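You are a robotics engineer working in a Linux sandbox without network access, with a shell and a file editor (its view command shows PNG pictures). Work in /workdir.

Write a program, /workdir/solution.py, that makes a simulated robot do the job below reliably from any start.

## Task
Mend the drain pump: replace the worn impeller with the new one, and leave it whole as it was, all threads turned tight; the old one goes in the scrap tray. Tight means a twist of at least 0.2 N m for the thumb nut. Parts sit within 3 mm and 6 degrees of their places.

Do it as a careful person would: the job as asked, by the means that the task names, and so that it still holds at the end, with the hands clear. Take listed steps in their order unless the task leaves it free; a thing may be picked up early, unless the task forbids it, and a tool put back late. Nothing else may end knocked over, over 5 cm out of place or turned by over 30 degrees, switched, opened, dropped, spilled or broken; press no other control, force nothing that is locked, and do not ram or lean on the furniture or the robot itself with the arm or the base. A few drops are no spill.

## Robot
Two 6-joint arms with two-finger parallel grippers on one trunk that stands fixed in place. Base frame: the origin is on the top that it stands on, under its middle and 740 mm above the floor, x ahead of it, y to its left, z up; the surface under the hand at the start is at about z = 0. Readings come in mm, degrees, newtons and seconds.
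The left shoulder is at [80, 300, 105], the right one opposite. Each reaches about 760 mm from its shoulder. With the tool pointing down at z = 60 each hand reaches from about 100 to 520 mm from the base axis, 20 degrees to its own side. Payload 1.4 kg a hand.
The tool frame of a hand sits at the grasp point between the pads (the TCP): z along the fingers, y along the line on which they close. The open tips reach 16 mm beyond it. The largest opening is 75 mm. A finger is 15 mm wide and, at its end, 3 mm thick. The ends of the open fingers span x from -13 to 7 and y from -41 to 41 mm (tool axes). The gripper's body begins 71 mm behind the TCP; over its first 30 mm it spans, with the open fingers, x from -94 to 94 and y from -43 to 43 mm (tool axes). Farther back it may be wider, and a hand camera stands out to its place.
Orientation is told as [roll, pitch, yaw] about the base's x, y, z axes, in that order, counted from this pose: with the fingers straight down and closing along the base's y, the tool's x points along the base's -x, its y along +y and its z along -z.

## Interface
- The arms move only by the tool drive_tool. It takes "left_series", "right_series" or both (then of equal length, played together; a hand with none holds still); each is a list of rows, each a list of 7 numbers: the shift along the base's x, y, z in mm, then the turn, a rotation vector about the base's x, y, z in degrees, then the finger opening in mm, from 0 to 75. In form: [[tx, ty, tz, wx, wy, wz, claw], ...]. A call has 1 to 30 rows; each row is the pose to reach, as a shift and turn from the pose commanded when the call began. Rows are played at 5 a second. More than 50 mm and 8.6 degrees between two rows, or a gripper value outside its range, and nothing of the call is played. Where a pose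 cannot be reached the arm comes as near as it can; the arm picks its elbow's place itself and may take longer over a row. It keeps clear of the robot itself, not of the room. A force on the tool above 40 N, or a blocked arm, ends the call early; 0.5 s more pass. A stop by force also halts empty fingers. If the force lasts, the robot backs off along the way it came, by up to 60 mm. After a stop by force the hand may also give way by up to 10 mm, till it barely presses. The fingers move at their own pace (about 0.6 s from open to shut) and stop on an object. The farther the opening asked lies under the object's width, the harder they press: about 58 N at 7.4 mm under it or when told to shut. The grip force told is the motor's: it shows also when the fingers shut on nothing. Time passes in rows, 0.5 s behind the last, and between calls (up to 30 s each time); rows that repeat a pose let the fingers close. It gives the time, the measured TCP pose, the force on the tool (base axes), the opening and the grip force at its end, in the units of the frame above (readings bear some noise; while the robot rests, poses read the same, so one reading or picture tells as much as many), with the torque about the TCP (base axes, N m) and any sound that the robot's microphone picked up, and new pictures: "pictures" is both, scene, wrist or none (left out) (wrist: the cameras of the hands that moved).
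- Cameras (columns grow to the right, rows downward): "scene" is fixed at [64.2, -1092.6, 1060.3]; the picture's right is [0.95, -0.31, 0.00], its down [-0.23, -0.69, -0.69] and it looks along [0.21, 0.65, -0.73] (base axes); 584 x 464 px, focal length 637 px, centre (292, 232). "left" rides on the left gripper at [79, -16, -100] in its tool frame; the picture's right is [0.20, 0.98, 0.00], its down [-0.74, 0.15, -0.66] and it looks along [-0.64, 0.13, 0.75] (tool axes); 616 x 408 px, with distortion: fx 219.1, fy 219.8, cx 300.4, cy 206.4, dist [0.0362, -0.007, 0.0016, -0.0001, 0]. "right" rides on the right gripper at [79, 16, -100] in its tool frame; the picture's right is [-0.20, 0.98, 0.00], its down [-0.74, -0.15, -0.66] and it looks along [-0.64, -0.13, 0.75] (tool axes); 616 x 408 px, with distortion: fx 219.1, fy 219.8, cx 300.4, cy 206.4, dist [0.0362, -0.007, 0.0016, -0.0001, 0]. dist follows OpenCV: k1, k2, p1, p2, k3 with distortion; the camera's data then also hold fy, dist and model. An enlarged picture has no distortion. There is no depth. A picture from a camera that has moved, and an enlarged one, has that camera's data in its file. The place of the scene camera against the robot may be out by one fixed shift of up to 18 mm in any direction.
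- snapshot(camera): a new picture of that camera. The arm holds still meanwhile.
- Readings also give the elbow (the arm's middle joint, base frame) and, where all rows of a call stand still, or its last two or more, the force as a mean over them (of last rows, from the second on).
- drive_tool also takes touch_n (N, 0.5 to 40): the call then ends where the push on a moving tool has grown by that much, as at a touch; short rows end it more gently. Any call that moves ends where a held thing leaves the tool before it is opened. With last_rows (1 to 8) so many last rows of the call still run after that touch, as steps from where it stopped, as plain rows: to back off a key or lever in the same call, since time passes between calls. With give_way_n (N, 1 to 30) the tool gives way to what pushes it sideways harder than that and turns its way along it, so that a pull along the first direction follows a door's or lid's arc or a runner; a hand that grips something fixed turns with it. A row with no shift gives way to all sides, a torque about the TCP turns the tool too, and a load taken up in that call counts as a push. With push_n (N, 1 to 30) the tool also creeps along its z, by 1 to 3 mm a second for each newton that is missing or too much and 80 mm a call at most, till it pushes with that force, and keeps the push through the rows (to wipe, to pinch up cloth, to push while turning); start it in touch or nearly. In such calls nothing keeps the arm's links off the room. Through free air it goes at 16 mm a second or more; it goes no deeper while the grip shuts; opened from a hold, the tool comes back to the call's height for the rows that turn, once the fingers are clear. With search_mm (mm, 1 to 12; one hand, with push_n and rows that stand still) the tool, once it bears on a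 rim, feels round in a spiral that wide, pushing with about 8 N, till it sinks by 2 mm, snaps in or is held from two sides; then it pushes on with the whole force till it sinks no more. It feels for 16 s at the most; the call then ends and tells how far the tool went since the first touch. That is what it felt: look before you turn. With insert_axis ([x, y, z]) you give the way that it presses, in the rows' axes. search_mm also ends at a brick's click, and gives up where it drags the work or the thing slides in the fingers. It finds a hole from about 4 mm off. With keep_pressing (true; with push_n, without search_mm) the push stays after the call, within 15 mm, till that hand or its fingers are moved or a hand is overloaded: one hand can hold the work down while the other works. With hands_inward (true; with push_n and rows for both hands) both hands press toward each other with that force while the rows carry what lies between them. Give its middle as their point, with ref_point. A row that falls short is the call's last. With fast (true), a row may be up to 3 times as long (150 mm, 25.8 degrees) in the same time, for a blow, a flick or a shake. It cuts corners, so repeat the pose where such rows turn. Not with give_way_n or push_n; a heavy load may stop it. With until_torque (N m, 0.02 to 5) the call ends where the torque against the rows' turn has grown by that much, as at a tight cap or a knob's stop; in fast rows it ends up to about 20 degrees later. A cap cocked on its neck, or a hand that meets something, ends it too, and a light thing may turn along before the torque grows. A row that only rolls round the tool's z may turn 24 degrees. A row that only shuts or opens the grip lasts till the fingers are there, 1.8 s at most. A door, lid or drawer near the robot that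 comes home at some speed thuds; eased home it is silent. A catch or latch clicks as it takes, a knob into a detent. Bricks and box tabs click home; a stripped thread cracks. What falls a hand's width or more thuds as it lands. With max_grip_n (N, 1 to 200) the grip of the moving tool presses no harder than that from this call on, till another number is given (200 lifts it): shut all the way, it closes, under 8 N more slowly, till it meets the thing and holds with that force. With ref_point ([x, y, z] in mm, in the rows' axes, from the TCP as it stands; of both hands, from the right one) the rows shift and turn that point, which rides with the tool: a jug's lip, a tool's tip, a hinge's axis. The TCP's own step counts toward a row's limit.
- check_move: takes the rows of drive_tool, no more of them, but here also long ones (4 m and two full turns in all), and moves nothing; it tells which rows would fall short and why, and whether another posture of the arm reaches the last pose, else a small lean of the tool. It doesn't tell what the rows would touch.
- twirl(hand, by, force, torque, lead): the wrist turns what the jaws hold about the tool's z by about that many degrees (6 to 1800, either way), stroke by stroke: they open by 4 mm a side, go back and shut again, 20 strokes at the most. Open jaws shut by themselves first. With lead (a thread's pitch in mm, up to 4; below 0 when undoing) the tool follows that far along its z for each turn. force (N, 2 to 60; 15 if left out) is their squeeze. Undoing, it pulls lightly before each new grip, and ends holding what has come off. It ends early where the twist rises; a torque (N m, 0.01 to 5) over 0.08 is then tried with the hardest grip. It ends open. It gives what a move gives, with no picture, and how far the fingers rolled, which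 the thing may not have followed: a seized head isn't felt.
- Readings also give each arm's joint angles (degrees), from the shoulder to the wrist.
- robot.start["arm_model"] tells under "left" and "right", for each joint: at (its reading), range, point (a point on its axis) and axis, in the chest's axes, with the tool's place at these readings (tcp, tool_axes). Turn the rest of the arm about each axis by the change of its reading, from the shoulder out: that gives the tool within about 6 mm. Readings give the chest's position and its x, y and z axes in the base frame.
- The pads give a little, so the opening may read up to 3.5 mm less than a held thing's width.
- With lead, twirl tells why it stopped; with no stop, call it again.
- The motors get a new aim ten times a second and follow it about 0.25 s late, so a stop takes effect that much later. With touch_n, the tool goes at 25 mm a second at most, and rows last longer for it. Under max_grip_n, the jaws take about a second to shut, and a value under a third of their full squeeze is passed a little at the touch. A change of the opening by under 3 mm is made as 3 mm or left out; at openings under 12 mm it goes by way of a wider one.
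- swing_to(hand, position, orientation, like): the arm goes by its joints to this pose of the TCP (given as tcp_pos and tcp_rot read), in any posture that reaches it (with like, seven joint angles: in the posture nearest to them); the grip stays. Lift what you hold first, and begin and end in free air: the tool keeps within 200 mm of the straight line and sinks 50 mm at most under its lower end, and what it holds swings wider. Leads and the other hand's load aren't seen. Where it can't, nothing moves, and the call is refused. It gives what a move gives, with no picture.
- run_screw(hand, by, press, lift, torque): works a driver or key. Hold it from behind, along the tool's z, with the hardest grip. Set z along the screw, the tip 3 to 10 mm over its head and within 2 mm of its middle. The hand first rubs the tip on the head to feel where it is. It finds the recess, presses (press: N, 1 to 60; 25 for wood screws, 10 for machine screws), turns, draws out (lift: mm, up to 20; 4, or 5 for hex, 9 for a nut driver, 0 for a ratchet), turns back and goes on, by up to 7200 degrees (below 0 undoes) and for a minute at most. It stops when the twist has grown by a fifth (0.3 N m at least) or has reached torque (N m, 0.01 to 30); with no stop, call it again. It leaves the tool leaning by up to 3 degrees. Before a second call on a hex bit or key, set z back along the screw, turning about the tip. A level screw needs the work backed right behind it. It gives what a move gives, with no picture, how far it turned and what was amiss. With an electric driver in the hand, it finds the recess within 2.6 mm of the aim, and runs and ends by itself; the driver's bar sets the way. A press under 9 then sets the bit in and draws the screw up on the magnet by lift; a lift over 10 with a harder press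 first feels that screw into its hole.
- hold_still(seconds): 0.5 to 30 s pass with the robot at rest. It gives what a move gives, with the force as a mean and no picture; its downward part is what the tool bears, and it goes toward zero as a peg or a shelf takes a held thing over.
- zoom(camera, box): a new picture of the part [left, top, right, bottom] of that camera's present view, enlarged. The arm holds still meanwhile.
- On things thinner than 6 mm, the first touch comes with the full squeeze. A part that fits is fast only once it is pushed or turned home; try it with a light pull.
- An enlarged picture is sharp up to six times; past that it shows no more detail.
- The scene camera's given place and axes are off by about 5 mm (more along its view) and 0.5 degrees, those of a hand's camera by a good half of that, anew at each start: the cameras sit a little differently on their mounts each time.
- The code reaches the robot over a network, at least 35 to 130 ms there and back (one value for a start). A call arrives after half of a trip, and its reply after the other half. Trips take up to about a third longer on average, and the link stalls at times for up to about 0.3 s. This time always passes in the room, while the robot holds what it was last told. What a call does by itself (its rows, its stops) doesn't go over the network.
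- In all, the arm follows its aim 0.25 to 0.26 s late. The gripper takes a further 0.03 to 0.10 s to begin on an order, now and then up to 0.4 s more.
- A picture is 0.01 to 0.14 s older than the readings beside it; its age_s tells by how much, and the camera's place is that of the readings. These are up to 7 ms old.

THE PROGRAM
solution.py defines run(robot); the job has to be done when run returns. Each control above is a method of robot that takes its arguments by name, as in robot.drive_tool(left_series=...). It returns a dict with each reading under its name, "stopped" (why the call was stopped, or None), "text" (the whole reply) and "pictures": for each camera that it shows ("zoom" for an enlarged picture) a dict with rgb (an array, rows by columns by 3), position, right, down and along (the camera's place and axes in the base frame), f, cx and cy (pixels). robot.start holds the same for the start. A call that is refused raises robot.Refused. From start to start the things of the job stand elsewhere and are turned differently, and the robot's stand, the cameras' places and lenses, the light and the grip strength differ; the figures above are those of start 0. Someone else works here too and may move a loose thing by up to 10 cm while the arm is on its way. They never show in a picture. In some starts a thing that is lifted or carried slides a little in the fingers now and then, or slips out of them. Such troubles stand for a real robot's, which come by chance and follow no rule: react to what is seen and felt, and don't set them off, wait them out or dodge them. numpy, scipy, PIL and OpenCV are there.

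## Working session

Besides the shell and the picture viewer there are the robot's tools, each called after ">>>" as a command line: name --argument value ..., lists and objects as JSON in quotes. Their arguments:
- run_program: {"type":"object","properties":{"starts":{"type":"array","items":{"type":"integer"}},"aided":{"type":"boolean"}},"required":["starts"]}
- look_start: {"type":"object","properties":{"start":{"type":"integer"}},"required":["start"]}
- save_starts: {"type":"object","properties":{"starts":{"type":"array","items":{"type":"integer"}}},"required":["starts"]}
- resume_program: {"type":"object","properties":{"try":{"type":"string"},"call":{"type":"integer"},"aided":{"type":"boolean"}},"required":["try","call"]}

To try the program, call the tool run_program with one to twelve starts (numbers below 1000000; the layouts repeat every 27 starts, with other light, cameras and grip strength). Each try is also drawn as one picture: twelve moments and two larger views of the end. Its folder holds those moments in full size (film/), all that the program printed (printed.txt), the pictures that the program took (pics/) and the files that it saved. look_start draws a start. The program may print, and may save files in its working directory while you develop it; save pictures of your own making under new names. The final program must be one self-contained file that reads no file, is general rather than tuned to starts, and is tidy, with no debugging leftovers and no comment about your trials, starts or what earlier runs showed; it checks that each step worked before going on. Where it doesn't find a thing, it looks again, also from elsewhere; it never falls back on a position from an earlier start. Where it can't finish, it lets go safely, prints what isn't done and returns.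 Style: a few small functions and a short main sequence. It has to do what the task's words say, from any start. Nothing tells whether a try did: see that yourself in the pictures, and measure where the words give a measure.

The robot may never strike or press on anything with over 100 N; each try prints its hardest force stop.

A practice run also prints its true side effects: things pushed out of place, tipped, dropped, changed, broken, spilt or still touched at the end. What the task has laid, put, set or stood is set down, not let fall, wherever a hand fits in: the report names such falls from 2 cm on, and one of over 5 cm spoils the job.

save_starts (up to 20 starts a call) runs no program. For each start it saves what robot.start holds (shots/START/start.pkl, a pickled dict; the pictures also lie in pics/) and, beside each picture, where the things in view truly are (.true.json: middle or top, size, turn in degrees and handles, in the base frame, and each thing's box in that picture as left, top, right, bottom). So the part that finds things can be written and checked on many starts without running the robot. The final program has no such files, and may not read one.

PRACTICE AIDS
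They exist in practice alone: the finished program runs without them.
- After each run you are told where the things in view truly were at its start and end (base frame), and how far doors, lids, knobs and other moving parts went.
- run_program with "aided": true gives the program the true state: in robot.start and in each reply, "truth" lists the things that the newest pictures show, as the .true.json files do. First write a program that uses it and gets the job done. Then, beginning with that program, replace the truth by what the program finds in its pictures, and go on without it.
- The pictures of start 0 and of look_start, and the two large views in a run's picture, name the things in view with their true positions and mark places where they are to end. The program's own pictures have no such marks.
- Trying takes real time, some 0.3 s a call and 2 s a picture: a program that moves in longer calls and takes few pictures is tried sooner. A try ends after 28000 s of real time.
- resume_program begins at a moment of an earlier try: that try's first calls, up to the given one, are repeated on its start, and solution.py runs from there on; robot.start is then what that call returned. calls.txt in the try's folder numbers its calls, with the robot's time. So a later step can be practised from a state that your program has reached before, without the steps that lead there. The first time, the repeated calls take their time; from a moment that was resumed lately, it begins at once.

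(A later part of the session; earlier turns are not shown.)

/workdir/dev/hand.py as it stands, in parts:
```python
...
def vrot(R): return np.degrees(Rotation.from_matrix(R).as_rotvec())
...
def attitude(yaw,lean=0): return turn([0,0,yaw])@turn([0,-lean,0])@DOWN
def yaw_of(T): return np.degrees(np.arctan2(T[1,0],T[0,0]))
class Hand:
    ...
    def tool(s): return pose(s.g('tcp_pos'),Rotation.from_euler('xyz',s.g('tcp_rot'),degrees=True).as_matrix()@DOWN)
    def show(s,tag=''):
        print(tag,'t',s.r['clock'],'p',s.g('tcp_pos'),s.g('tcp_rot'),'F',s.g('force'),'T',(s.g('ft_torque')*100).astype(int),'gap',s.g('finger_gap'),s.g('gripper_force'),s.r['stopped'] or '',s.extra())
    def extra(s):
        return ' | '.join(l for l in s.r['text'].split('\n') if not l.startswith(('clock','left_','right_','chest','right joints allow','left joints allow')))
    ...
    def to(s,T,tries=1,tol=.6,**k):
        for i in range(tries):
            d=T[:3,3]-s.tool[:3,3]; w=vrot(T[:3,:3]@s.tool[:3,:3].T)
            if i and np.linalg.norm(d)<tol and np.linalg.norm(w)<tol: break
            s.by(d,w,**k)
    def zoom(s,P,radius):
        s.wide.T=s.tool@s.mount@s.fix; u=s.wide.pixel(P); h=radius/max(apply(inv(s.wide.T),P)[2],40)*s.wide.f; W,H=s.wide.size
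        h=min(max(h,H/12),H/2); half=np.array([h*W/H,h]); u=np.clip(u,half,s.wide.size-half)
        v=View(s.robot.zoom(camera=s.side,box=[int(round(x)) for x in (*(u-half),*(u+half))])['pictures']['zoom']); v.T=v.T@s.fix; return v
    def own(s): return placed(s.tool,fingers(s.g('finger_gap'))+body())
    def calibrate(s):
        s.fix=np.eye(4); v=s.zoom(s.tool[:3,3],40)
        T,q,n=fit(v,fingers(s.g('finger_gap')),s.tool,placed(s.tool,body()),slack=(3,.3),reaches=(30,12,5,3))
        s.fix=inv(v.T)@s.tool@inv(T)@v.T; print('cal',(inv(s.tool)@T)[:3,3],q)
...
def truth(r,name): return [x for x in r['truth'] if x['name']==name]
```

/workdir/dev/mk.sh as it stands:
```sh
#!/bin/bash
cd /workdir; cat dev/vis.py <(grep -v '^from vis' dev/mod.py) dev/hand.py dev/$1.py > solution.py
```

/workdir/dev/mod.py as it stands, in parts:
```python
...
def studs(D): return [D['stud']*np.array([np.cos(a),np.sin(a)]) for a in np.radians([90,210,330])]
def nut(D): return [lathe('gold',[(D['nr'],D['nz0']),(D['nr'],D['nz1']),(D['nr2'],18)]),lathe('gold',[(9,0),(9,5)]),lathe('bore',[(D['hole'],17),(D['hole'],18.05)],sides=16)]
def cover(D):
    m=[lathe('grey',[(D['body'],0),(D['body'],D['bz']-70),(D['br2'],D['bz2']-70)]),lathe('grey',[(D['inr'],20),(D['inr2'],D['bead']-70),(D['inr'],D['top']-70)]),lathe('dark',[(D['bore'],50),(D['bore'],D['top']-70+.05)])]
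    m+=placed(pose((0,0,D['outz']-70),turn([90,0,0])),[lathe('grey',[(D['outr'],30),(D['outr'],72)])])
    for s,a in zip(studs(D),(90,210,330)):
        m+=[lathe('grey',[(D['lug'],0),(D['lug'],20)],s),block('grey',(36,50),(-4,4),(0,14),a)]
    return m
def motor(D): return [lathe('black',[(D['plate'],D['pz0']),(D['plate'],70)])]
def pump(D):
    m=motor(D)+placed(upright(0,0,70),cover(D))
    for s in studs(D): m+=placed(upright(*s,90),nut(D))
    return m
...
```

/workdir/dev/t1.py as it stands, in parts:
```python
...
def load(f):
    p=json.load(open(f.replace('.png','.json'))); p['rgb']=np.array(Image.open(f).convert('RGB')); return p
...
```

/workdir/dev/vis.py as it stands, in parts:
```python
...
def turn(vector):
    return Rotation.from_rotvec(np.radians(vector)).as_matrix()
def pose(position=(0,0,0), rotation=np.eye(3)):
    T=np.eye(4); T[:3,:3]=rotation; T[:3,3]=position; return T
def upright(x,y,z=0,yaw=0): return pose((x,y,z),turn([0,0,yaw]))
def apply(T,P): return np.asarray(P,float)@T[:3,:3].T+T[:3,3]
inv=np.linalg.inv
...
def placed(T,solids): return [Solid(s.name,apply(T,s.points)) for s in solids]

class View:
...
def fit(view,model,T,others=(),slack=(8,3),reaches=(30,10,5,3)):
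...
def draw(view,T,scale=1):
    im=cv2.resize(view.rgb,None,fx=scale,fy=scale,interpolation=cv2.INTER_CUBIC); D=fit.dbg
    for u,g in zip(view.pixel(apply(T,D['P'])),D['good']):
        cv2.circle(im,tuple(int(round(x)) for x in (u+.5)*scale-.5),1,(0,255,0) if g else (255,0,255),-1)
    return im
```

```bash
cd /workdir; grep -v "see " runs/010_start1/printed.txt | cut -c1-170 | head -52
```

```text
back t 19.2 p [ 240.7 -347.   113.1] [ -0.5  -1.1 -75. ] F [3.2 0.  1.5] T [-2 -3  7] gap 36.0 0.1  
rel [ -0.3  -0.4 113.7]
shut t 23.9 p [ 236.6 -347.6  113.1] [ -0.6   0.1 -75.5] F [-0.9  1.2  0.5] T [-5 -9 -2] gap 24.8 52.9  
turn t 25.3 p [ 236.7 -346.4  113.4] [ -0.2   0.4 -46.8] F [-1.4  0.8  0.5] T [-23  30  -9] gap 24.8 53.0  
turn t 26.7 p [ 236.4 -346.4  113.7] [ -0.2   0.6 -16.2] F [-2.1 -1.6  1.3] T [ 20  -7 -10] gap 24.8 53.2  
turn t 28.1 p [ 236.  -346.7  114. ] [ 0.2  1.3 13.7] F [ 2.9 -1.9  2.5] T [ 9 -8 -6] gap 24.8 53.5  
turn t 29.6 p [ 235.7 -346.9  114.1] [ 0.6  1.3 43.9] F [ 3.1 -0.1  1.5] T [ -1  -5 -11] gap 24.8 52.9  
rel [  0.4  -1.1 113.2]
nut [-0.  -0.2 90.2]
[([289.0, -362.0, 51.0], -47.0, 0), ([330.0, -324.0, 99.0], -47.0, 0), ([236.0, -346.0, 99.0], 72.0, 0), ([302.0, -417.0, 99.0], -47.0, 0)] 346.89606046676636
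back t 34.9 p [ 239.3 -346.4  113.4] [ -1.   -0.5 -73.7] F [ 2.4 -0.2  0.8] T [-1 -3  3] gap 35.8 0.0  
rel [ -0.9  -0.7 113.6]
shut t 39.6 p [ 235.9 -346.6  113.2] [ -0.7  -0.3 -75.4] F [ 1.3 -0.7  1. ] T [  6 -11  -3] gap 24.8 53.0  
turn t 43.4 p [ 234.4 -347.5  114.1] [ 0.2  1.  44. ] F [ 5.2 -2.2  2.8] T [22 22 -8] gap 24.8 53.0  
rel [  0.1  -2.3 113.3]
nut [ 0.1 -0.4 90.5]
[([289.0, -362.0, 51.0], -46.0, 0), ([329.0, -323.0, 99.0], -46.0, 0), ([235.0, -346.0, 100.0], -169.0, 0), ([302.0, -417.0, 99.0], -46.0, 0)] 383.5218389034271
back t 49.6 p [ 238.2 -345.9  114. ] [ -1.2  -0.4 -73.6] F [ 3.2 -0.6  0.7] T [ 1 -7  6] gap 35.8 0.2  
rel [ -1.   -0.8 113.3]
shut t 54.2 p [ 235.  -346.9  113.2] [ -1.1   0.3 -75.1] F [0.7 0.7 1.9] T [ -3 -11  -3] gap 24.7 53.2  
turn t 58.0 p [ 233.8 -347.7  114.1] [-0.3  1.3 44.4] F [ 5.  -1.5  3.7] T [22 34 -9] gap 24.7 53.2  
rel [  0.2  -2.4 113.4]
nut [-0.1 -0.7 91. ]
[([289.0, -362.0, 51.0], -46.0, 0), ([329.0, -323.0, 99.0], -46.0, 0), ([235.0, -347.0, 100.0], -51.0, 0), ([302.0, -417.0, 99.0], -46.0, 0)] 411.20906162261963
back t 63.6 p [ 236.4 -346.6  113.8] [ -1.2  -0.4 -73.8] F [ 3.2 -0.8  2. ] T [-6  0 10] gap 35.6 0.0  
rel [ -0.4  -0.9 115. ]
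shut t 68.2 p [ 235.1 -348.1  115.2] [ -0.5   0.2 -75.3] F [0.9 1.1 0.1] T [-1 -8 -5] gap 24.7 53.1  
turn t 72.0 p [ 234.2 -347.   116.3] [ 0.5  1.1 44.3] F [ 4.1 -0.4  3.7] T [ 3  9 -8] gap 24.7 52.7  
rel [  0.   -1.5 115.5]
nut [ 0.1 -0.6 91.2]
[([288.0, -362.0, 51.0], -46.0, 0), ([329.0, -323.0, 99.0], -46.0, 0), ([234.0, -347.0, 100.0], 68.0, 0), ([302.0, -417.0, 99.0], -46.0, 0)] 440.1178343296051
back t 78.2 p [ 236.3 -347.5  113.8] [ -1.1  -0.1 -73.6] F [ 3.1 -0.7  0.9] T [-3 -4  3] gap 35.6 0.0  
rel [ -1.5  -2.6 114. ]
shut t 82.8 p [ 234.1 -349.3  114.2] [ -1.1   0.3 -75.6] F [-2.1  1.6 -0.4] T [  3 -39  -3] gap 24.5 53.4  
turn t 86.6 p [ 233.5 -347.8  115.1] [ 1.1  0.9 43.7] F [1.6 2.1 0.4] T [-51 -30 -12] gap 24.5 52.5  
rel [  0.3  -1.  114. ]
nut [-0.  -0.7 91.3]
[([288.0, -362.0, 51.0], -45.0, 0), ([327.0, -323.0, 99.0], -45.0, 0), ([234.0, -347.0, 101.0], -176.0, 0), ([302.0, -417.0, 99.0], -45.0, 0)] 484.36864018440247
back t 92.1 p [ 236.1 -349.1  116.7] [ -1.3  -0.2 -73.4] F [ 3.2 -2.9  2.6] T [ 4 -1  9] gap 36.5 0.1  
rel [ -0.9  -1.  114.8]
shut t 96.9 p [ 233.6 -348.6  115.2] [ -1.1   0.7 -75.1] F [0.7 1.6 1.1] T [-10 -15  -2] gap 24.5 52.7  
turn t 100.7 p [ 232.8 -348.1  116.1] [ 0.5  1.7 43.9] F [ 5.2 -2.3  4.8] T [19 26 -7] gap 24.3 53.6  
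rel [  0.2  -1.8 115.2]
nut [-0.4 -0.7 91.7]
[([287.0, -362.0, 51.0], -45.0, 0), ([327.0, -323.0, 99.0], -45.0, 0), ([233.0, -348.0, 101.0], -58.0, 0), ([301.0, -416.0, 99.0], -45.0, 0)] 527.144567489624
back t 106.4 p [ 233.8 -346.4  114.4] [ -1.1  -0.5 -73.7] F [1.7 0.4 0.7] T [-2 -4  5] gap 36.4 0.1  
rel [ -0.2   0.1 115.2]
shut t 111.1 p [ 233.6 -349.3  115.7] [ -1.2  -0.1 -75.3] F [-1.5  4.2 -0.3] T [-15 -18  -5] gap 24.1 52.9  
turn t 114.9 p [ 232.2 -349.8  116.8] [ 1.4  0.9 43.2] F [ 1.   2.5 -0.3] T [-51 -39 -12] gap 24.3 53.0  
rel [  0.5  -1.5 115.8]
nut [ 0.  -0.5 92.2]
[([287.0, -363.0, 51.0], -45.0, 0), ([326.0, -323.0, 99.0], -45.0, 0), ([233.0, -348.0, 101.0], 60.0, 0), ([301.0, -417.0, 99.0], -45.0, 0)] 566.4189131259918
```

```bash
cd /workdir; for d in runs/007_*; do echo $d $(stat -c %y $d/solution.py $d/log.pkl $d/pics/000_scene.png $d/pics/010_zoom.png $d/film.png| cut -c12-21); done; for f in runs/009_start1/fit*.png; do echo $f $(stat -c %y $f | cut -c12-21); done; head -30 runs/010_start1/calls.txt | tail -12; ls runs/010_start1/film
```

```text
runs/007_start1 23:24:32.4 23:24:41.9 00:00:00.0 00:00:00.0 00:00:00.0
runs/007_start12 23:25:05.4 23:25:13.9 00:00:00.0 00:00:00.0 00:00:00.0
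runs/007_start14 23:25:01.9 23:25:10.6 00:00:00.0 00:00:00.0 00:00:00.0
runs/007_start16 23:24:32.3 23:24:40.4 00:00:00.0 00:00:00.0 00:00:00.0
runs/007_start18 23:24:46.1 23:24:55.2 00:00:00.0 00:00:00.0 00:00:00.0
runs/007_start22 23:24:33.5 23:25:04.1 00:00:00.0 00:00:00.0 00:00:00.0
runs/007_start25 23:24:48.5 23:24:57.4 00:00:00.0 00:00:00.0
runs/007_start26 23:24:49.5 23:24:58.7 00:00:00.0 00:00:00.0 00:00:00.0
runs/007_start4 23:25:00.3 23:25:10.0 00:00:00.0 00:00:00.0 00:00:00.0
runs/007_start5 23:25:06.3 23:25:15.7 00:00:00.0 00:00:00.0 00:00:00.0
runs/007_start7 23:24:31.4 23:24:41.1 00:00:00.0 00:00:00.0 00:00:00.0
runs/007_start9 23:24:45.7 23:24:55.2 00:00:00.0 00:00:00.0 00:00:00.0
runs/009_start1/fit001.png 23:29:42.2
runs/009_start1/fit002.png 23:29:46.8
runs/009_start1/fit003.png 23:29:51.4
runs/009_start1/fit004.png 23:29:54.1
runs/009_start1/fit005.png 23:29:57.3
runs/009_start1/fit006.png 23:32:26.1
runs/009_start1/fit007.png 23:32:27.1
runs/009_start1/fit008.png 23:34:11.5
runs/009_start1/fit009.png 23:34:12.7
runs/009_start1/fit010.png 23:35:17.8
runs/009_start1/fit011.png 23:35:19.0
19 16.0 s drive_tool
20 16.8 s drive_tool
21 16.9 s zoom
22 19.2 s drive_tool
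23 20.0 s drive_tool
24 20.8 s drive_tool
25 20.9 s zoom
26 22.1 s drive_tool
27 22.9 s drive_tool
28 23.9 s drive_tool
29 25.3 s drive_tool
30 26.7 s drive_tool
00_0s.png
01_10s.png
02_28s.png
03_43s.png
04_58s.png
05_78s.png
06_92s.png
07_115s.png
08_128s.png
09_142s.png
10_170s.png
11_185s.pngstat: cannot statx 'runs/007_start25/pics/010_zoom.png': No such file or directory
```

```bash
cd /workdir; cat >> dev/hand.py <<'E'
GRIP=np.array([-2.,0,9])
def holding(point,R): return pose(np.array(point)-R@GRIP,R)
def row(T0,T,claw): return [*(T[:3,3]-T0[:3,3]),*vrot(T[:3,:3]@T0[:3,:3].T),claw]
def arc(T0,goal,centre,axis,angles,claw,rise=0):
    out=[]
    for an in angles:
        R=turn(axis*an); T=pose(centre-R@centre+axis*rise*an/360,R)@goal
        rv=vrot(T[:3,:3]@T0[:3,:3].T)
        if an>150 and rv@axis<0: rv=rv*(1-360/np.linalg.norm(rv))
        if an<-150 and rv@axis>0: rv=rv*(1-360/np.linalg.norm(rv))
        out.append([*(T[:3,3]-T0[:3,3]),*rv,claw])
    return out
def tr(a):
    return [(x['centre'],x['yaw'],x['tilt']) for x in a.last['truth'] if x['name'] in('thumb nut','drain pump motor')]
E
python3 - <<'E'
s=open('/workdir/dev/hand.py').read()
s=s.replace("v=View(s.robot.zoom(camera=s.side,box=[int(round(x)) for x in (*(u-half),*(u+half))])['pictures']['zoom'])","s.last=s.robot.zoom(camera=s.side,box=[int(round(x)) for x in (*(u-half),*(u+half))]); v=View(s.last['pictures']['zoom'])")
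open('/workdir/dev/hand.py','w').write(s)
E
cat > dev/e6.py <<'E'
def run(robot):
    import time
    state,P,st=pickle.load(open('/workdir/runs/010_start1/state.pkl','rb'))
    a=Hand(robot,'right',state); c=apply(P,[*st,0]); az=np.degrees(np.arctan2(c[1]+300,c[0]-60))
    h=3.8; S=200; lean=10
    rest=motor(D)+placed(upright(0,0,70),cover(D))+sum([placed(upright(*s,90),nut(D)) for s in studs(D) if abs(s-st).max()>1],[])
    goal=lambda: P@holding((*st,103.5+h),attitude(az-S/2-yaw_of(P),lean))
    a.to(goal(),3,claw=38)
    for i in range(12):
        v=a.zoom(apply(P,(*st*.6,95)),60); nn=placed(upright(*st,90+h),nut(D))
        P,q,n=fit(v,rest,P,a.own()+placed(P,nn),slack=(5,2))
        N,q2,n2=fit(v,nut(D),P@upright(*st,90+h),a.own()+placed(P,rest),slack=(2,.1),reaches=(10,5,3)); Image.fromarray(draw(v,N)).save(f'n{i:02d}.png')
        h=(inv(P)@N)[2,3]-90
        print(i,'q',round(q,2),round(q2,2),'nut',(inv(P)@N)[:3,3]-[*st,90],'grip',apply(inv(P)@a.tool,GRIP)-[*st,103.5+h],tr(a),round(time.time()%1000))
        g=goal(); T0=a.tool; ax=P[:3,2]; ce=apply(P,(*st,0)); an=np.linspace(0,S,11)
        rows=arc(T0,g,ce,ax,[0],38)+arc(T0,g,ce,ax,an,22.5,1)+arc(T0,g,ce,ax,[S],22.5,1)+arc(T0,g,ce,ax,an[::-1],38,1)
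        a.rows(rows,fast=True); a.show('  ')
    pickle.dump((a.state(),P,st),open('state.pkl','wb'))
E
dev/mk.sh e6
```

```text
(no output)
```

>>> resume_program --try "runs/009_start1" --call 21 --aided true

```text
start 1: the program ran to its end; ended at 95 s after 26 calls; force stops 0; side effects: none; picture: runs/011_start1/film.png
truly, at the start (base frame, mm): drain pump motor middle [290.0, -362.0, 51.0], turned -47.0 degrees; new impeller middle [466.0, -344.0, 12.0], turned -158.0 degrees; pump cover middle [287.0, -365.0, 96.0], turned -47.0 degrees; thumb nut middle [330.0, -324.0, 99.0], turned -47.0 degrees; thumb nut middle [236.0, -346.0, 99.0], turned -47.0 degrees; thumb nut middle [303.0, -417.0, 99.0], turned -47.0 degrees; pump scrap top [266.0, -129.0, 4.0], turned -75.0 degrees; coiled drain hose middle [460.0, 210.0, 39.0], turned -90.0 degrees; tool case middle [470.0, -830.0, 58.0], turned -2.0 degrees
truly, at the end (base frame, mm): drain pump motor middle [280.0, -368.0, 51.0], turned -40.0 degrees; new impeller middle [466.0, -344.0, 12.0], turned -158.0 degrees; pump cover middle [278.0, -371.0, 96.0], turned -40.0 degrees; thumb nut middle [316.0, -325.0, 99.0], turned -40.0 degrees; thumb nut middle [225.0, -359.0, 105.0], turned 153.0 degrees; thumb nut middle [300.0, -421.0, 99.0], turned -40.0 degrees; pump scrap top [266.0, -129.0, 4.0], turned -75.0 degrees; coiled drain hose middle [460.0, 210.0, 39.0], turned -90.0 degrees; scrap tray middle [266.0, -129.0, 14.0], turned -75.0 degrees; leaflet middle [656.0, -223.0, 133.0], turned -93.0 degrees
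7.8] F [2.8 1.5 0.4] T [-1  1 -3] gap 37.6 0.0  
4 q 0.92 1.0 nut [-0.1 -0.4  1.8] grip [-0.3 -0.4 -1.7] [([286.0, -364.0, 51.0], -44.0, 0), ([325.0, -323.0, 99.0], -44.0, 0), ([232.0, -350.0, 101.0], 9.0, 0), ([301.0, -417.0, 99.0], -44.0, 0)] 946
   t 51.8 p [ 232.9 -349.9  115.7] [  -0.3  -10.6 -117.4] F [-0.2  0.5 -0.1] T [ 4 -5  9] gap 38.0 0.1  
5 q 0.91 0.95 nut [-0.1 -0.5  2.3] grip [1.3 3.4 1.5] [([284.0, -365.0, 51.0], -43.0, 0), ([322.0, -324.0, 99.0], -43.0, 0), ([230.0, -352.0, 102.0], -151.0, 0), ([301.0, -418.0, 99.0], -43.0, 0)] 964
   t 57.7 p [ 227.6 -351.   112.4] [  -1.3  -11.2 -117.8] F [-2.2  0.8 -2.1] T [ 3 -5  9] gap 38.2 0.0  
6 q 0.93 0.91 nut [-0.1 -0.5  2.8] grip [-1.7 -1.1 -2.5] [([284.0, -365.0, 51.0], -43.0, 0), ([322.0, -324.0, 99.0], -43.0, 0), ([230.0, -352.0, 102.0], 44.0, 0), ([301.0, -418.0, 99.0], -43.0, 0)] 975
   t 64.0 p [ 231.3 -352.1  116.5] [  -0.6  -10.6 -117.5] F [-2.6  1.3 -2.4] T [ 1 -3  5] gap 37.8 0.1  
7 q 0.91 0.94 nut [-0.1 -0.6  3.3] grip [2.1 3.3 1. ] [([282.0, -365.0, 51.0], -42.0, 0), ([320.0, -324.0, 99.0], -42.0, 0), ([228.0, -354.0, 103.0], -116.0, 0), ([300.0, -418.0, 99.0], -42.0, 0)] 986
   t 70.4 p [ 226.8 -353.   113.7] [  -1.5  -11.3 -117.6] F [ 1.1 -0.6  0.7] T [ 7 -1  3] gap 38.3 0.0  
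8 q 0.93 0.97 nut [-0.2 -0.5  3.8] grip [-0.5 -0.6 -2.2] [([282.0, -365.0, 51.0], -42.0, 0), ([320.0, -324.0, 99.0], -42.0, 0), ([227.0, -354.0, 103.0], 81.0, 0), ([300.0, -418.0, 99.0], -42.0, 0)] 997
   t 76.7 p [ 227.5 -352.4  117.1] [  -0.8  -10.7 -117.6] F [-0.1 -1.6 -0.1] T [ 6 -9  9] gap 37.8 0.1  
9 q 0.92 1.0 nut [-0.2 -0.5  4.4] grip [-2.   5.1  0.6] [([281.0, -368.0, 51.0], -40.0, 0), ([317.0, -325.0, 99.0], -40.0, 0), ([226.0, -358.0, 104.0], -81.0, 0), ([300.0, -421.0, 99.0], -40.0, 0)] 9
   t 82.9 p [ 226.1 -358.5  116.9] [  -0.7  -11.  -117.7] F [-1.1  1.2 -2.7] T [-7 -3 10] gap 38.2 0.1  
10 q 0.9 0.98 nut [-0.4 -0.5  4.9] grip [ 0.8  0.1 -0. ] [([281.0, -368.0, 51.0], -40.0, 0), ([316.0, -325.0, 99.0], -40.0, 0), ([225.0, -359.0, 104.0], 119.0, 0), ([300.0, -421.0, 99.0], -40.0, 0)] 20
   t 89.0 p [ 224.5 -357.1  116.1] [  -1.6  -10.7 -117.3] F [-0.6  0.7 -1. ] T [ 0 -5  6] gap 38.2 0.1  
11 q 0.89 0.88 nut [-0.3 -0.5  5.6] grip [-1.4  0.7 -1.6] [([280.0, -368.0, 51.0], -40.0, 0), ([316.0, -325.0, 99.0], -40.0, 0), ([225.0, -359.0, 105.0], -45.0, 0), ([300.0, -421.0, 99.0], -40.0, 0)] 30
   t 95.2 p [ 225.6 -359.8  118.7] [  -0.4  -10.9 -117.9] F [-0.2  1.   0.3] T [ 1 -1  5] gap 37.8 0.0
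```

```bash
cd /workdir
cat >> dev/hand.py <<'E'
SHOULDER={'left':np.array([60.,300,105]),'right':np.array([60.,-300,105])}
def joints(side,T):
    w=apply(T,(-44,0,-166.3))-SHOULDER[side]; swing=np.degrees(np.arctan2(w[1],w[0]))
    R=turn([0,0,-swing])@T[:3,:3]; z=R[:,2]; pitch=np.arctan2(z[0],-z[2]); sway=np.arcsin(z[1])
    r,h=np.hypot(w[0],w[1])-20-74*np.sin(pitch),w[2]+74*np.cos(pitch); L=np.hypot(r,h); a,b=264.1,252.2
    if not 60<L<a+b-1: return None
    up=np.degrees(np.arctan2(r,h)-np.arccos((a*a+L*L-b*b)/(2*a*L))); el=193.76-np.degrees(np.arccos((a*a+b*b-L*L)/(2*a*b)))
    back=-np.array([np.cos(pitch),0,np.sin(pitch)]); roll=np.degrees(np.arctan2(np.cross(back,R[:,0])@z,back@R[:,0]))
    return np.array([swing,up,el,180-np.degrees(pitch)-up-el,90+np.degrees(sway),roll])
def between(A,B,t): return pose(A[:3,3]+(B[:3,3]-A[:3,3])*t,turn(vrot(B[:3,:3]@A[:3,:3].T)*t)@A[:3,:3])
def play(a,poses,claws=None,**k):
    if not hasattr(a,'aim'): a.aim=a.tool
    rows=[];prev=np.zeros(3)
    for i,T in enumerate(poses):
        r=row(a.aim,T,a.claw if claws is None else claws[i] if np.ndim(claws) else claws); w=np.array(r[3:6]); n=np.linalg.norm(w)
        if n>90 and np.linalg.norm(w*(1-360/n)-prev)<np.linalg.norm(w-prev): w=w*(1-360/n)
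        r[3:6]=prev=w; rows.append(r)
    a.rows(rows,**k); a.aim=poses[-1] if not a.r['stopped'] else a.tool
def glide(a,T,claw=None,mm=30,deg=8,**k):
    if not hasattr(a,'aim'): a.aim=a.tool
    n=int(max(np.linalg.norm(T[:3,3]-a.aim[:3,3])/mm,np.linalg.norm(vrot(T[:3,:3]@a.aim[:3,:3].T))/deg))+1
    play(a,[between(a.aim,T,(i+1)/n) for i in range(n)],claw,**k)
def err(a): return np.r_[a.tool[:3,3]-a.aim[:3,3],vrot(a.tool[:3,:3]@a.aim[:3,:3].T)]
import builtins
def print(*x):
    with open('log.txt','a') as f: builtins.print(*x,file=f)
E
cat > dev/e7.py <<'E'
def run(robot):
    t=truth(robot.start,'drain pump motor')[0]
    P=upright(*t['centre'][:2],0,t['yaw']); M=pump(D); c=P[:3,3].copy(); P0=P
    side='left' if c[1]>0 else 'right'
    a=Hand(robot,side); a.aim=a.tool; print(joints(side,a.tool),a.g('joint angles'))
    d=c-SHOULDER[side]; az=np.degrees(np.arctan2(d[1],d[0])); print('r',np.hypot(*d[:2]))
    glide(a,pose(a.aim[:3,3]+[0,0,35],turn([0,0,0])@attitude(np.degrees(np.arctan2(*(a.aim[:3,3]-SHOULDER[side])[1::-1]))*.5,10)))
    c=c-d/np.linalg.norm(d[:2])*[20,20,0]
    glide(a,holding(c+[0,0,140],attitude(az,10)))
    a.calibrate()
    import io
    first=True
    for dy in (0,-50,-100,-50,0,50,100,50,0):
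        glide(a,holding(c+[0,0,140],attitude(az+dy,10)),deg=20,fast=True)
        v=a.zoom(apply(P,(0,0,90)),80); P,q,n=fit(v,M,P,a.own(),slack=(15,4),reaches=(60,30,10,5,3)); Image.fromarray(draw(v,P)).save(f'f{dy}.png')
        qq=np.delete(a.g('joint angles'),2); qr=joints(side,a.tool); qc=joints(side,a.aim)
        print('%4d'%dy,'pump',apply(P,(0,0,100))-apply(P0,(0,0,100)),vrot(P[:3,:3]@P0[:3,:3].T),round(q,2),'err',err(a)[:3],'dq',(qr-qc),'F',a.g('force'),a.extra()[:60])
    print(qq,qr)
E
dev/mk.sh e7
```

```text
(no output)
```

>>> run_program --starts '[28,58,118,1009]' --aided true

```text
start 28: the program ran to its end; ended at 18 s after 21 calls; force stops 0; side effects: none; picture: runs/012_start28/film.png
truly, at the start (base frame, mm): drain pump motor middle [290.0, -362.0, 51.0], turned -47.0 degrees; new impeller middle [466.0, -344.0, 12.0], turned -158.0 degrees; pump cover middle [287.0, -365.0, 96.0], turned -47.0 degrees; thumb nut middle [330.0, -324.0, 99.0], turned -47.0 degrees; thumb nut middle [236.0, -346.0, 99.0], turned -47.0 degrees; thumb nut middle [303.0, -417.0, 99.0], turned -47.0 degrees; pump scrap top [266.0, -129.0, 4.0], turned -75.0 degrees; coiled drain hose middle [460.0, 210.0, 39.0], turned -90.0 degrees; tool case middle [470.0, -830.0, 58.0], turned -2.0 degrees
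truly, at the end (base frame, mm): drain pump motor middle [290.0, -362.0, 51.0], turned -47.0 degrees; new impeller middle [466.0, -344.0, 12.0], turned -158.0 degrees; pump cover middle [287.0, -365.0, 96.0], turned -47.0 degrees; thumb nut middle [330.0, -324.0, 99.0], turned -47.0 degrees; thumb nut middle [236.0, -346.0, 99.0], turned -47.0 degrees; thumb nut middle [303.0, -417.0, 99.0], turned -47.0 degrees; pump scrap top [266.0, -129.0, 4.0], turned -75.0 degrees; coiled drain hose middle [460.0, 210.0, 39.0], turned -90.0 degrees; scrap tray middle [266.0, -129.0, 14.0], turned -75.0 degrees; leaflet middle [656.0, -223.0, 133.0], turned -93.0 degrees

start 58: the program ran to its end; ended at 17 s after 21 calls; force stops 0; side effects: none; picture: runs/012_start58/film.png
truly, at the start (base frame, mm): drain pump motor middle [215.0, -66.0, 51.0], turned -72.0 degrees; new impeller middle [215.0, -278.0, 12.0], turned -96.0 degrees; pump cover middle [211.0, -67.0, 96.0], turned -72.0 degrees; thumb nut middle [268.0, -49.0, 99.0], turned -72.0 degrees; thumb nut middle [173.0, -28.0, 99.0], turned -72.0 degrees; thumb nut middle [203.0, -121.0, 99.0], turned -72.0 degrees; pump scrap top [402.0, -202.0, 4.0], turned 113.0 degrees; coiled drain hose middle [460.0, 310.0, 39.0], turned -90.0 degrees; scrap tray middle [402.0, -202.0, 14.0], turned 113.0 degrees; leaflet middle [681.0, -319.0, 133.0], turned -89.0 degrees; tool case middle [470.0, -730.0, 58.0], turned -2.0 degrees
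truly, at the end (base frame, mm): drain pump motor middle [215.0, -66.0, 51.0], turned -72.0 degrees; new impeller middle [215.0, -278.0, 12.0], turned -96.0 degrees; pump cover middle [211.0, -67.0, 96.0], turned -72.0 degrees; thumb nut middle [268.0, -49.0, 99.0], turned -72.0 degrees; thumb nut middle [173.0, -28.0, 99.0], turned -72.0 degrees; thumb nut middle [203.0, -121.0, 99.0], turned -72.0 degrees; pump scrap top [402.0, -202.0, 4.0], turned 113.0 degrees; coiled drain hose middle [460.0, 310.0, 39.0], turned -90.0 degrees; scrap tray middle [402.0, -202.0, 14.0], turned 113.0 degrees

start 118: the program ran to its end; ended at 16 s after 21 calls; force stops 0; side effects: none; picture: runs/012_start118/film.png
truly, at the start (base frame, mm): drain pump motor middle [302.0, 135.0, 51.0], turned 21.0 degrees; new impeller middle [458.0, 190.0, 12.0], turned 178.0 degrees; pump cover middle [304.0, 132.0, 96.0], turned 21.0 degrees; thumb nut middle [282.0, 187.0, 99.0], turned 21.0 degrees; thumb nut middle [267.0, 91.0, 99.0], turned 21.0 degrees; thumb nut middle [358.0, 127.0, 99.0], turned 21.0 degrees; pump scrap top [224.0, -88.0, 4.0], turned -29.0 degrees; leaflet middle [379.0, 359.0, 133.0], turned -2.0 degrees; scrap tray middle [224.0, -88.0, 14.0], turned -29.0 degrees
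truly, at the end (base frame, mm): drain pump motor middle [302.0, 135.0, 51.0], turned 21.0 degrees; new impeller middle [458.0, 190.0, 12.0], turned 178.0 degrees; pump cover middle [304.0, 132.0, 96.0], turned 21.0 degrees; thumb nut middle [282.0, 187.0, 99.0], turned 21.0 degrees; thumb nut middle [267.0, 91.0, 99.0], turned 21.0 degrees; thumb nut middle [358.0, 127.0, 99.0], turned 21.0 degrees; pump scrap top [224.0, -88.0, 4.0], turned -29.0 degrees; leaflet middle [379.0, 359.0, 133.0], turned -2.0 degrees; scrap tray middle [224.0, -88.0, 14.0], turned -29.0 degrees

start 1009: the program ran to its end; ended at 15 s after 21 calls; force stops 0; side effects: none; picture: runs/012_start1009/film.png
truly, at the start (base frame, mm): drain pump motor middle [302.0, 135.0, 51.0], turned 21.0 degrees; new impeller middle [458.0, 190.0, 12.0], turned 178.0 degrees; pump cover middle [304.0, 132.0, 96.0], turned 21.0 degrees; thumb nut middle [282.0, 187.0, 99.0], turned 21.0 degrees; thumb nut middle [267.0, 91.0, 99.0], turned 21.0 degrees; thumb nut middle [358.0, 127.0, 99.0], turned 21.0 degrees; pump scrap top [224.0, -88.0, 4.0], turned -29.0 degrees; leaflet middle [379.0, 359.0, 133.0], turned -2.0 degrees; scrap tray middle [224.0, -88.0, 14.0], turned -29.0 degrees
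truly, at the end (base frame, mm): drain pump motor middle [302.0, 135.0, 51.0], turned 21.0 degrees; new impeller middle [458.0, 190.0, 12.0], turned 178.0 degrees; pump cover middle [304.0, 132.0, 96.0], turned 21.0 degrees; thumb nut middle [282.0, 187.0, 99.0], turned 21.0 degrees; thumb nut middle [267.0, 91.0, 99.0], turned 21.0 degrees; thumb nut middle [358.0, 127.0, 99.0], turned 21.0 degrees; pump scrap top [224.0, -88.0, 4.0], turned -29.0 degrees; leaflet middle [379.0, 359.0, 133.0], turned -2.0 degrees; scrap tray middle [224.0, -88.0, 14.0], turned -29.0 degrees
```

```bash
cd /workdir; for d in runs/012_*; do echo $d; cat $d/log.txt; done
```

```text
runs/012_start1009
[-11.1   3.8 100.5  76.   89.5 -11. ] [ 11.1   3.8   0.  100.6  75.9  89.5  11. ]
r 292.8975930252756
cal [1.3 2.1 0.5] 0.8968253968253969
   0 pump [ 1.7 -4.7  2.4] [-0.3 -0.5 -1.6] 0.92 err [-4.1  3.1 -1.1] dq [-0.1 -0.5  0.7  0.4  0.4 -0.6] F [-2.7  1.3 -2.1] 
 -50 pump [ 0.7 -5.8  2.9] [-0.2 -1.  -1.8] 0.86 err [ 0.5  1.2 -0.9] dq [ 0.1 -0.1  0.3 -0.3  0.3 -0.4] F [-4.3  4.1 -2.5] 
-100 pump [-0.8 -5.8  2.7] [-0.3 -1.4 -1.9] 0.86 err [ 0.5  0.9 -0.6] dq [ 0.1 -0.3  0.5 -0.5  0.2 -0.2] F [ 1.1  0.  -0.4] 
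 -50 pump [ 2.3 -4.4  2.9] [-0.1 -1.1 -1.4] 0.86 err [-2.6 -1.2 -0.2] dq [-0.3  0.1 -0.   0.4 -0.4  0.3] F [ 0.8 -1.   1.9] 
   0 pump [ 3.1 -2.9  2.7] [-0.3 -0.5 -1.1] 0.92 err [-2.  -0.7  0.5] dq [-0.3  0.2 -0.3  0.6 -0.3  0.5] F [-1.6 -2.1 -0.2] 
  50 pump [ 2.2 -1.3  2.4] [-0.3 -0.3 -1.3] 0.86 err [ 0.3 -2.6 -0.3] dq [-0.3  0.1 -0.  -0.4 -0.3  0.4] F [-2.   2.2 -2. ] 
 100 pump [ 0.4 -0.3  2.4] [-0.7 -0.3 -1.4] 0.89 err [-1.6 -0.8 -0.8] dq [-0.1 -0.2  0.4 -0.3 -0.3  0.5] F [-5.4  2.8 -4.1] 
  50 pump [ 1.4 -2.7  2.7] [-0.5 -0.3 -1.7] 0.88 err [ 0.4  1.3 -0.4] dq [ 0.1  0.1  0.   0.1  0.3 -0.4] F [ 2.1 -2.   0.7] 
   0 pump [ 1.9 -4.4  2.6] [-0.4 -0.5 -1.6] 0.94 err [0.8 1.3 0.4] dq [ 0.1  0.2 -0.3  0.3  0.5 -0.6] F [ 1.3 -1.3  2.6] 
[34.2  0.1 98.1 71.9 90.5  0.5] [-34.2   0.2  98.1  71.9  90.5  -0.6]
runs/012_start118
[-11.8  25.1  74.1  81.5  89.5 -11.7] [11.9 25.1  0.  74.  81.6 89.6 11.7]
r 292.8975930252756
cal [-7.1  2.9  3.8] 0.9032258064516129
   0 pump [ 1.8 -4.2  2.8] [-0.4 -0.7 -1.6] 0.93 err [ 0.3  0.3 -0.5] dq [ 0.   0.8 -0.6  0.7  0.3 -0.8] F [ 3.1 -1.7  1.5] 
 -50 pump [ 2.2 -4.4  3. ] [-0.6 -1.1 -1.6] 0.87 err [ 2.5 -0.4 -0.9] dq [ 0.2  0.3 -0.1 -0.4  0.2 -0.2] F [ 1.  -0.1  0.1] 
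-100 pump [ 1.6 -4.6  3.2] [-0.7 -1.1 -1.8] 0.89 err [ 1.4  0.9 -1.4] dq [ 0.1 -0.   0.4 -0.5  0.3 -0.2] F [1.8 0.3 0. ] 
 -50 pump [ 3.3 -3.3  3.3] [-0.5 -1.2 -1.3] 0.87 err [-1.9 -1.  -0.9] dq [-0.2  0.3 -0.1  0.4 -0.4  0.4] F [ 1.9 -1.7  1.2] 
   0 pump [ 3.1 -2.9  2.9] [-0.3 -0.7 -1.1] 0.93 err [-2.1 -1.9 -0.3] dq [-0.3  0.4 -0.3  0.5 -0.6  0.3] F [ 2.4 -2.2  1.2] 
  50 pump [ 2.9 -2.4  2.6] [-0.2 -0.6 -1.1] 0.89 err [ 0.6 -2.9 -1.3] dq [-0.2  0.4 -0.  -0.5 -0.4  0.6] F [ 3.3 -2.4  0.6] 
 100 pump [ 1.6 -2.7  2.3] [-0.3 -0.3 -1.3] 0.89 err [-1.6 -1.4 -1.1] dq [-0.2  0.   0.3 -0.1 -0.3  0.2] F [-2.8  1.7 -2.4] 
  50 pump [ 1.7 -4.3  2.4] [-0.3 -0.3 -1.5] 0.89 err [-0.9  2.4 -0.5] dq [ 0.1  0.3 -0.2  0.8  0.4 -0.4] F [ 0.2  0.4 -1. ] 
   0 pump [ 1.8 -4.5  3. ] [-0.4 -0.7 -1.6] 0.93 err [0.8 0.8 0.2] dq [ 0.2  0.4 -0.5  0.4  0.3 -0.4] F [ 4.9 -1.4  2.7] 
[34.1  0.4 98.  72.  90.3  0.4] [-34.1   0.4  97.9  72.1  90.3  -0.4]
runs/012_start28
[-61.9  20.9  81.8  76.9  89.4 -61.5] [-61.9  20.8   0.   81.8  76.8  90.6 -61.5]
r 238.20999139414786
cal [-0.6 -3.5 -3.3] 0.8543689320388349
   0 pump [ 0.3 -1.1 -0.8] [-0.2  0.9 -0.8] 0.9 err [-0.2  1.6  0.7] dq [ 0.2 -0.2 -0.   0.1  0.3 -0.2] F [ 1.9 -1.6  1.1] 
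 -50 pump [ 2.1 -2.6 -0.5] [-0.1  0.6 -0.9] 0.92 err [-0.2  2.5 -0.1] dq [ 0.4 -0.3  0.2 -0.1  0.4 -0.2] F [ 1.6 -0.3  1.7] 
-100 pump [ 2.1 -4.3 -1. ] [-0.4  0.6 -0.8] 0.88 err [-0.3  1.7 -0.8] dq [ 0.2 -0.4  0.5 -0.4  0.3 -0.3] F [-2.3  0.9 -1.4] 
 -50 pump [ 2.7 -1.3 -0.9] [ 0.1  0.5 -0.5] 0.93 err [-2.  -1.6 -0.8] dq [-0.2  0.   0.2  0.2 -0.5  0.4] F [-0.8 -0.4 -1.1] 
   0 pump [ 1.  -0.2 -0.9] [-0.1  0.9 -0.6] 0.9 err [-2.1 -1.2 -0. ] dq [-0.3  0.1 -0.1  0.5 -0.3  0.5] F [-1.3  0.7 -1.1] 
  50 pump [-1.  -0.9 -0.8] [-0.4  1.4 -0.6] 0.88 err [-1.5 -1.7 -0.6] dq [-0.1 -0.1  0.2 -0.  -0.6  0.4] F [-1.  -0.1 -1.4] 
 100 pump [-2.1 -3.4 -1.3] [-0.9  1.5 -0.7] 0.92 err [-1.5 -1.1 -1.2] dq [-0.1 -0.3  0.5 -0.3 -0.3  0.4] F [-3.8  0.9 -3.8] 
  50 pump [-1.3 -2.7 -1.2] [-0.6  1.4 -1.1] 0.88 err [-1.5  2.  -0.7] dq [ 0.3  0.1  0.1  0.4  0.3 -0.3] F [-1.8  0.  -2.7] 
   0 pump [ 0.3 -2.1 -0.8] [-0.2  0.9 -1. ] 0.89 err [-0.8  2.  -0. ] dq [ 0.2  0.2 -0.1  0.5  0.5 -0.4] F [-0.3 -0.1 -1.2] 
[-14.9 -11.7 108.8  73.4  89.5  -0.4] [-14.9 -11.7 108.8  73.4  90.5  -0.4]
runs/012_start58
[ 0.5 26.3 73.6 82.1 90.4  0.6] [ 0.5 26.3  0.  73.6 82.1 89.6  0.6]
r 280.67953256338444
cal [ 4.   2.3 -0.7] 0.9618320610687023
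   0 pump [ 4.  -7.2 -0.8] [-1.8  1.2 -0.5] 0.89 err [-3.7 -4.4 -1.1] dq [ 0.1 -0.6  0.8  0.5  0.1 -0. ] F [-0.8 -2.5 -2.6] 
 -50 pump [ 5.1 -9.4 -0.8] [-1.6  1.4 -0.9] 0.93 err [-2.4 -0.7 -1.4] dq [ 0.2 -0.4  0.7 -0.3  0.3 -0.5] F [-2.9 -1.3 -3.3] 
-100 pump [  3.5 -10.3  -0.9] [-1.4  1.3 -0.7] 0.88 err [-1.9 -1.5 -0.7] dq [-0.1 -0.5  0.7 -0.3  0.3 -0.6] F [-1.6 -2.4 -2. ] 
 -50 pump [ 3.2 -8.1 -0.8] [-1.6  1.4 -0.4] 0.94 err [-0.6 -2.9 -0.4] dq [-0.  -0.2  0.3  0.4 -0.4  0.4] F [ 0.9 -0.2  1.2] 
   0 pump [ 3.  -6.7 -0.8] [-1.7  1.3 -0.4] 0.9 err [ 0.7 -3.2  0.5] dq [-0.4 -0.1 -0.   0.5 -0.2  0.3] F [ 0.8 -1.6 -1.6] 
  50 pump [ 2.3 -6.8 -0.6] [-1.8  1.  -0.3] 0.87 err [ 2.3 -0.5  0.2] dq [-0.4 -0.1  0.1 -0.4 -0.2  0.3] F [-1.2 -4.1 -3.2] 
 100 pump [ 1.2 -7.  -0.4] [-1.8  0.7 -0.4] 0.9 err [ 0.7 -1.9 -0.8] dq [-0.1 -0.4  0.6 -0.4 -0.4  0.5] F [-0.2 -0.9 -1.8] 
  50 pump [ 4.2 -7.5 -0.4] [-1.7  0.9 -0.8] 0.86 err [-2.1 -0.  -0.5] dq [ 0.3 -0.1  0.2  0.2  0.2 -0.3] F [-1.6  0.1  0.5] 
   0 pump [ 5.  -8.1 -0.7] [-1.8  1.2 -0.8] 0.89 err [-2.3  0.2 -0. ] dq [ 0.4 -0.1  0.1  0.2  0.1  0.1] F [ 0.4 -0.2 -0.2] 
[ 56.9  -2.7 100.9  72.   89.9   0. ] [ 56.9  -2.7 101.   71.9  90.1   0.1]
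```

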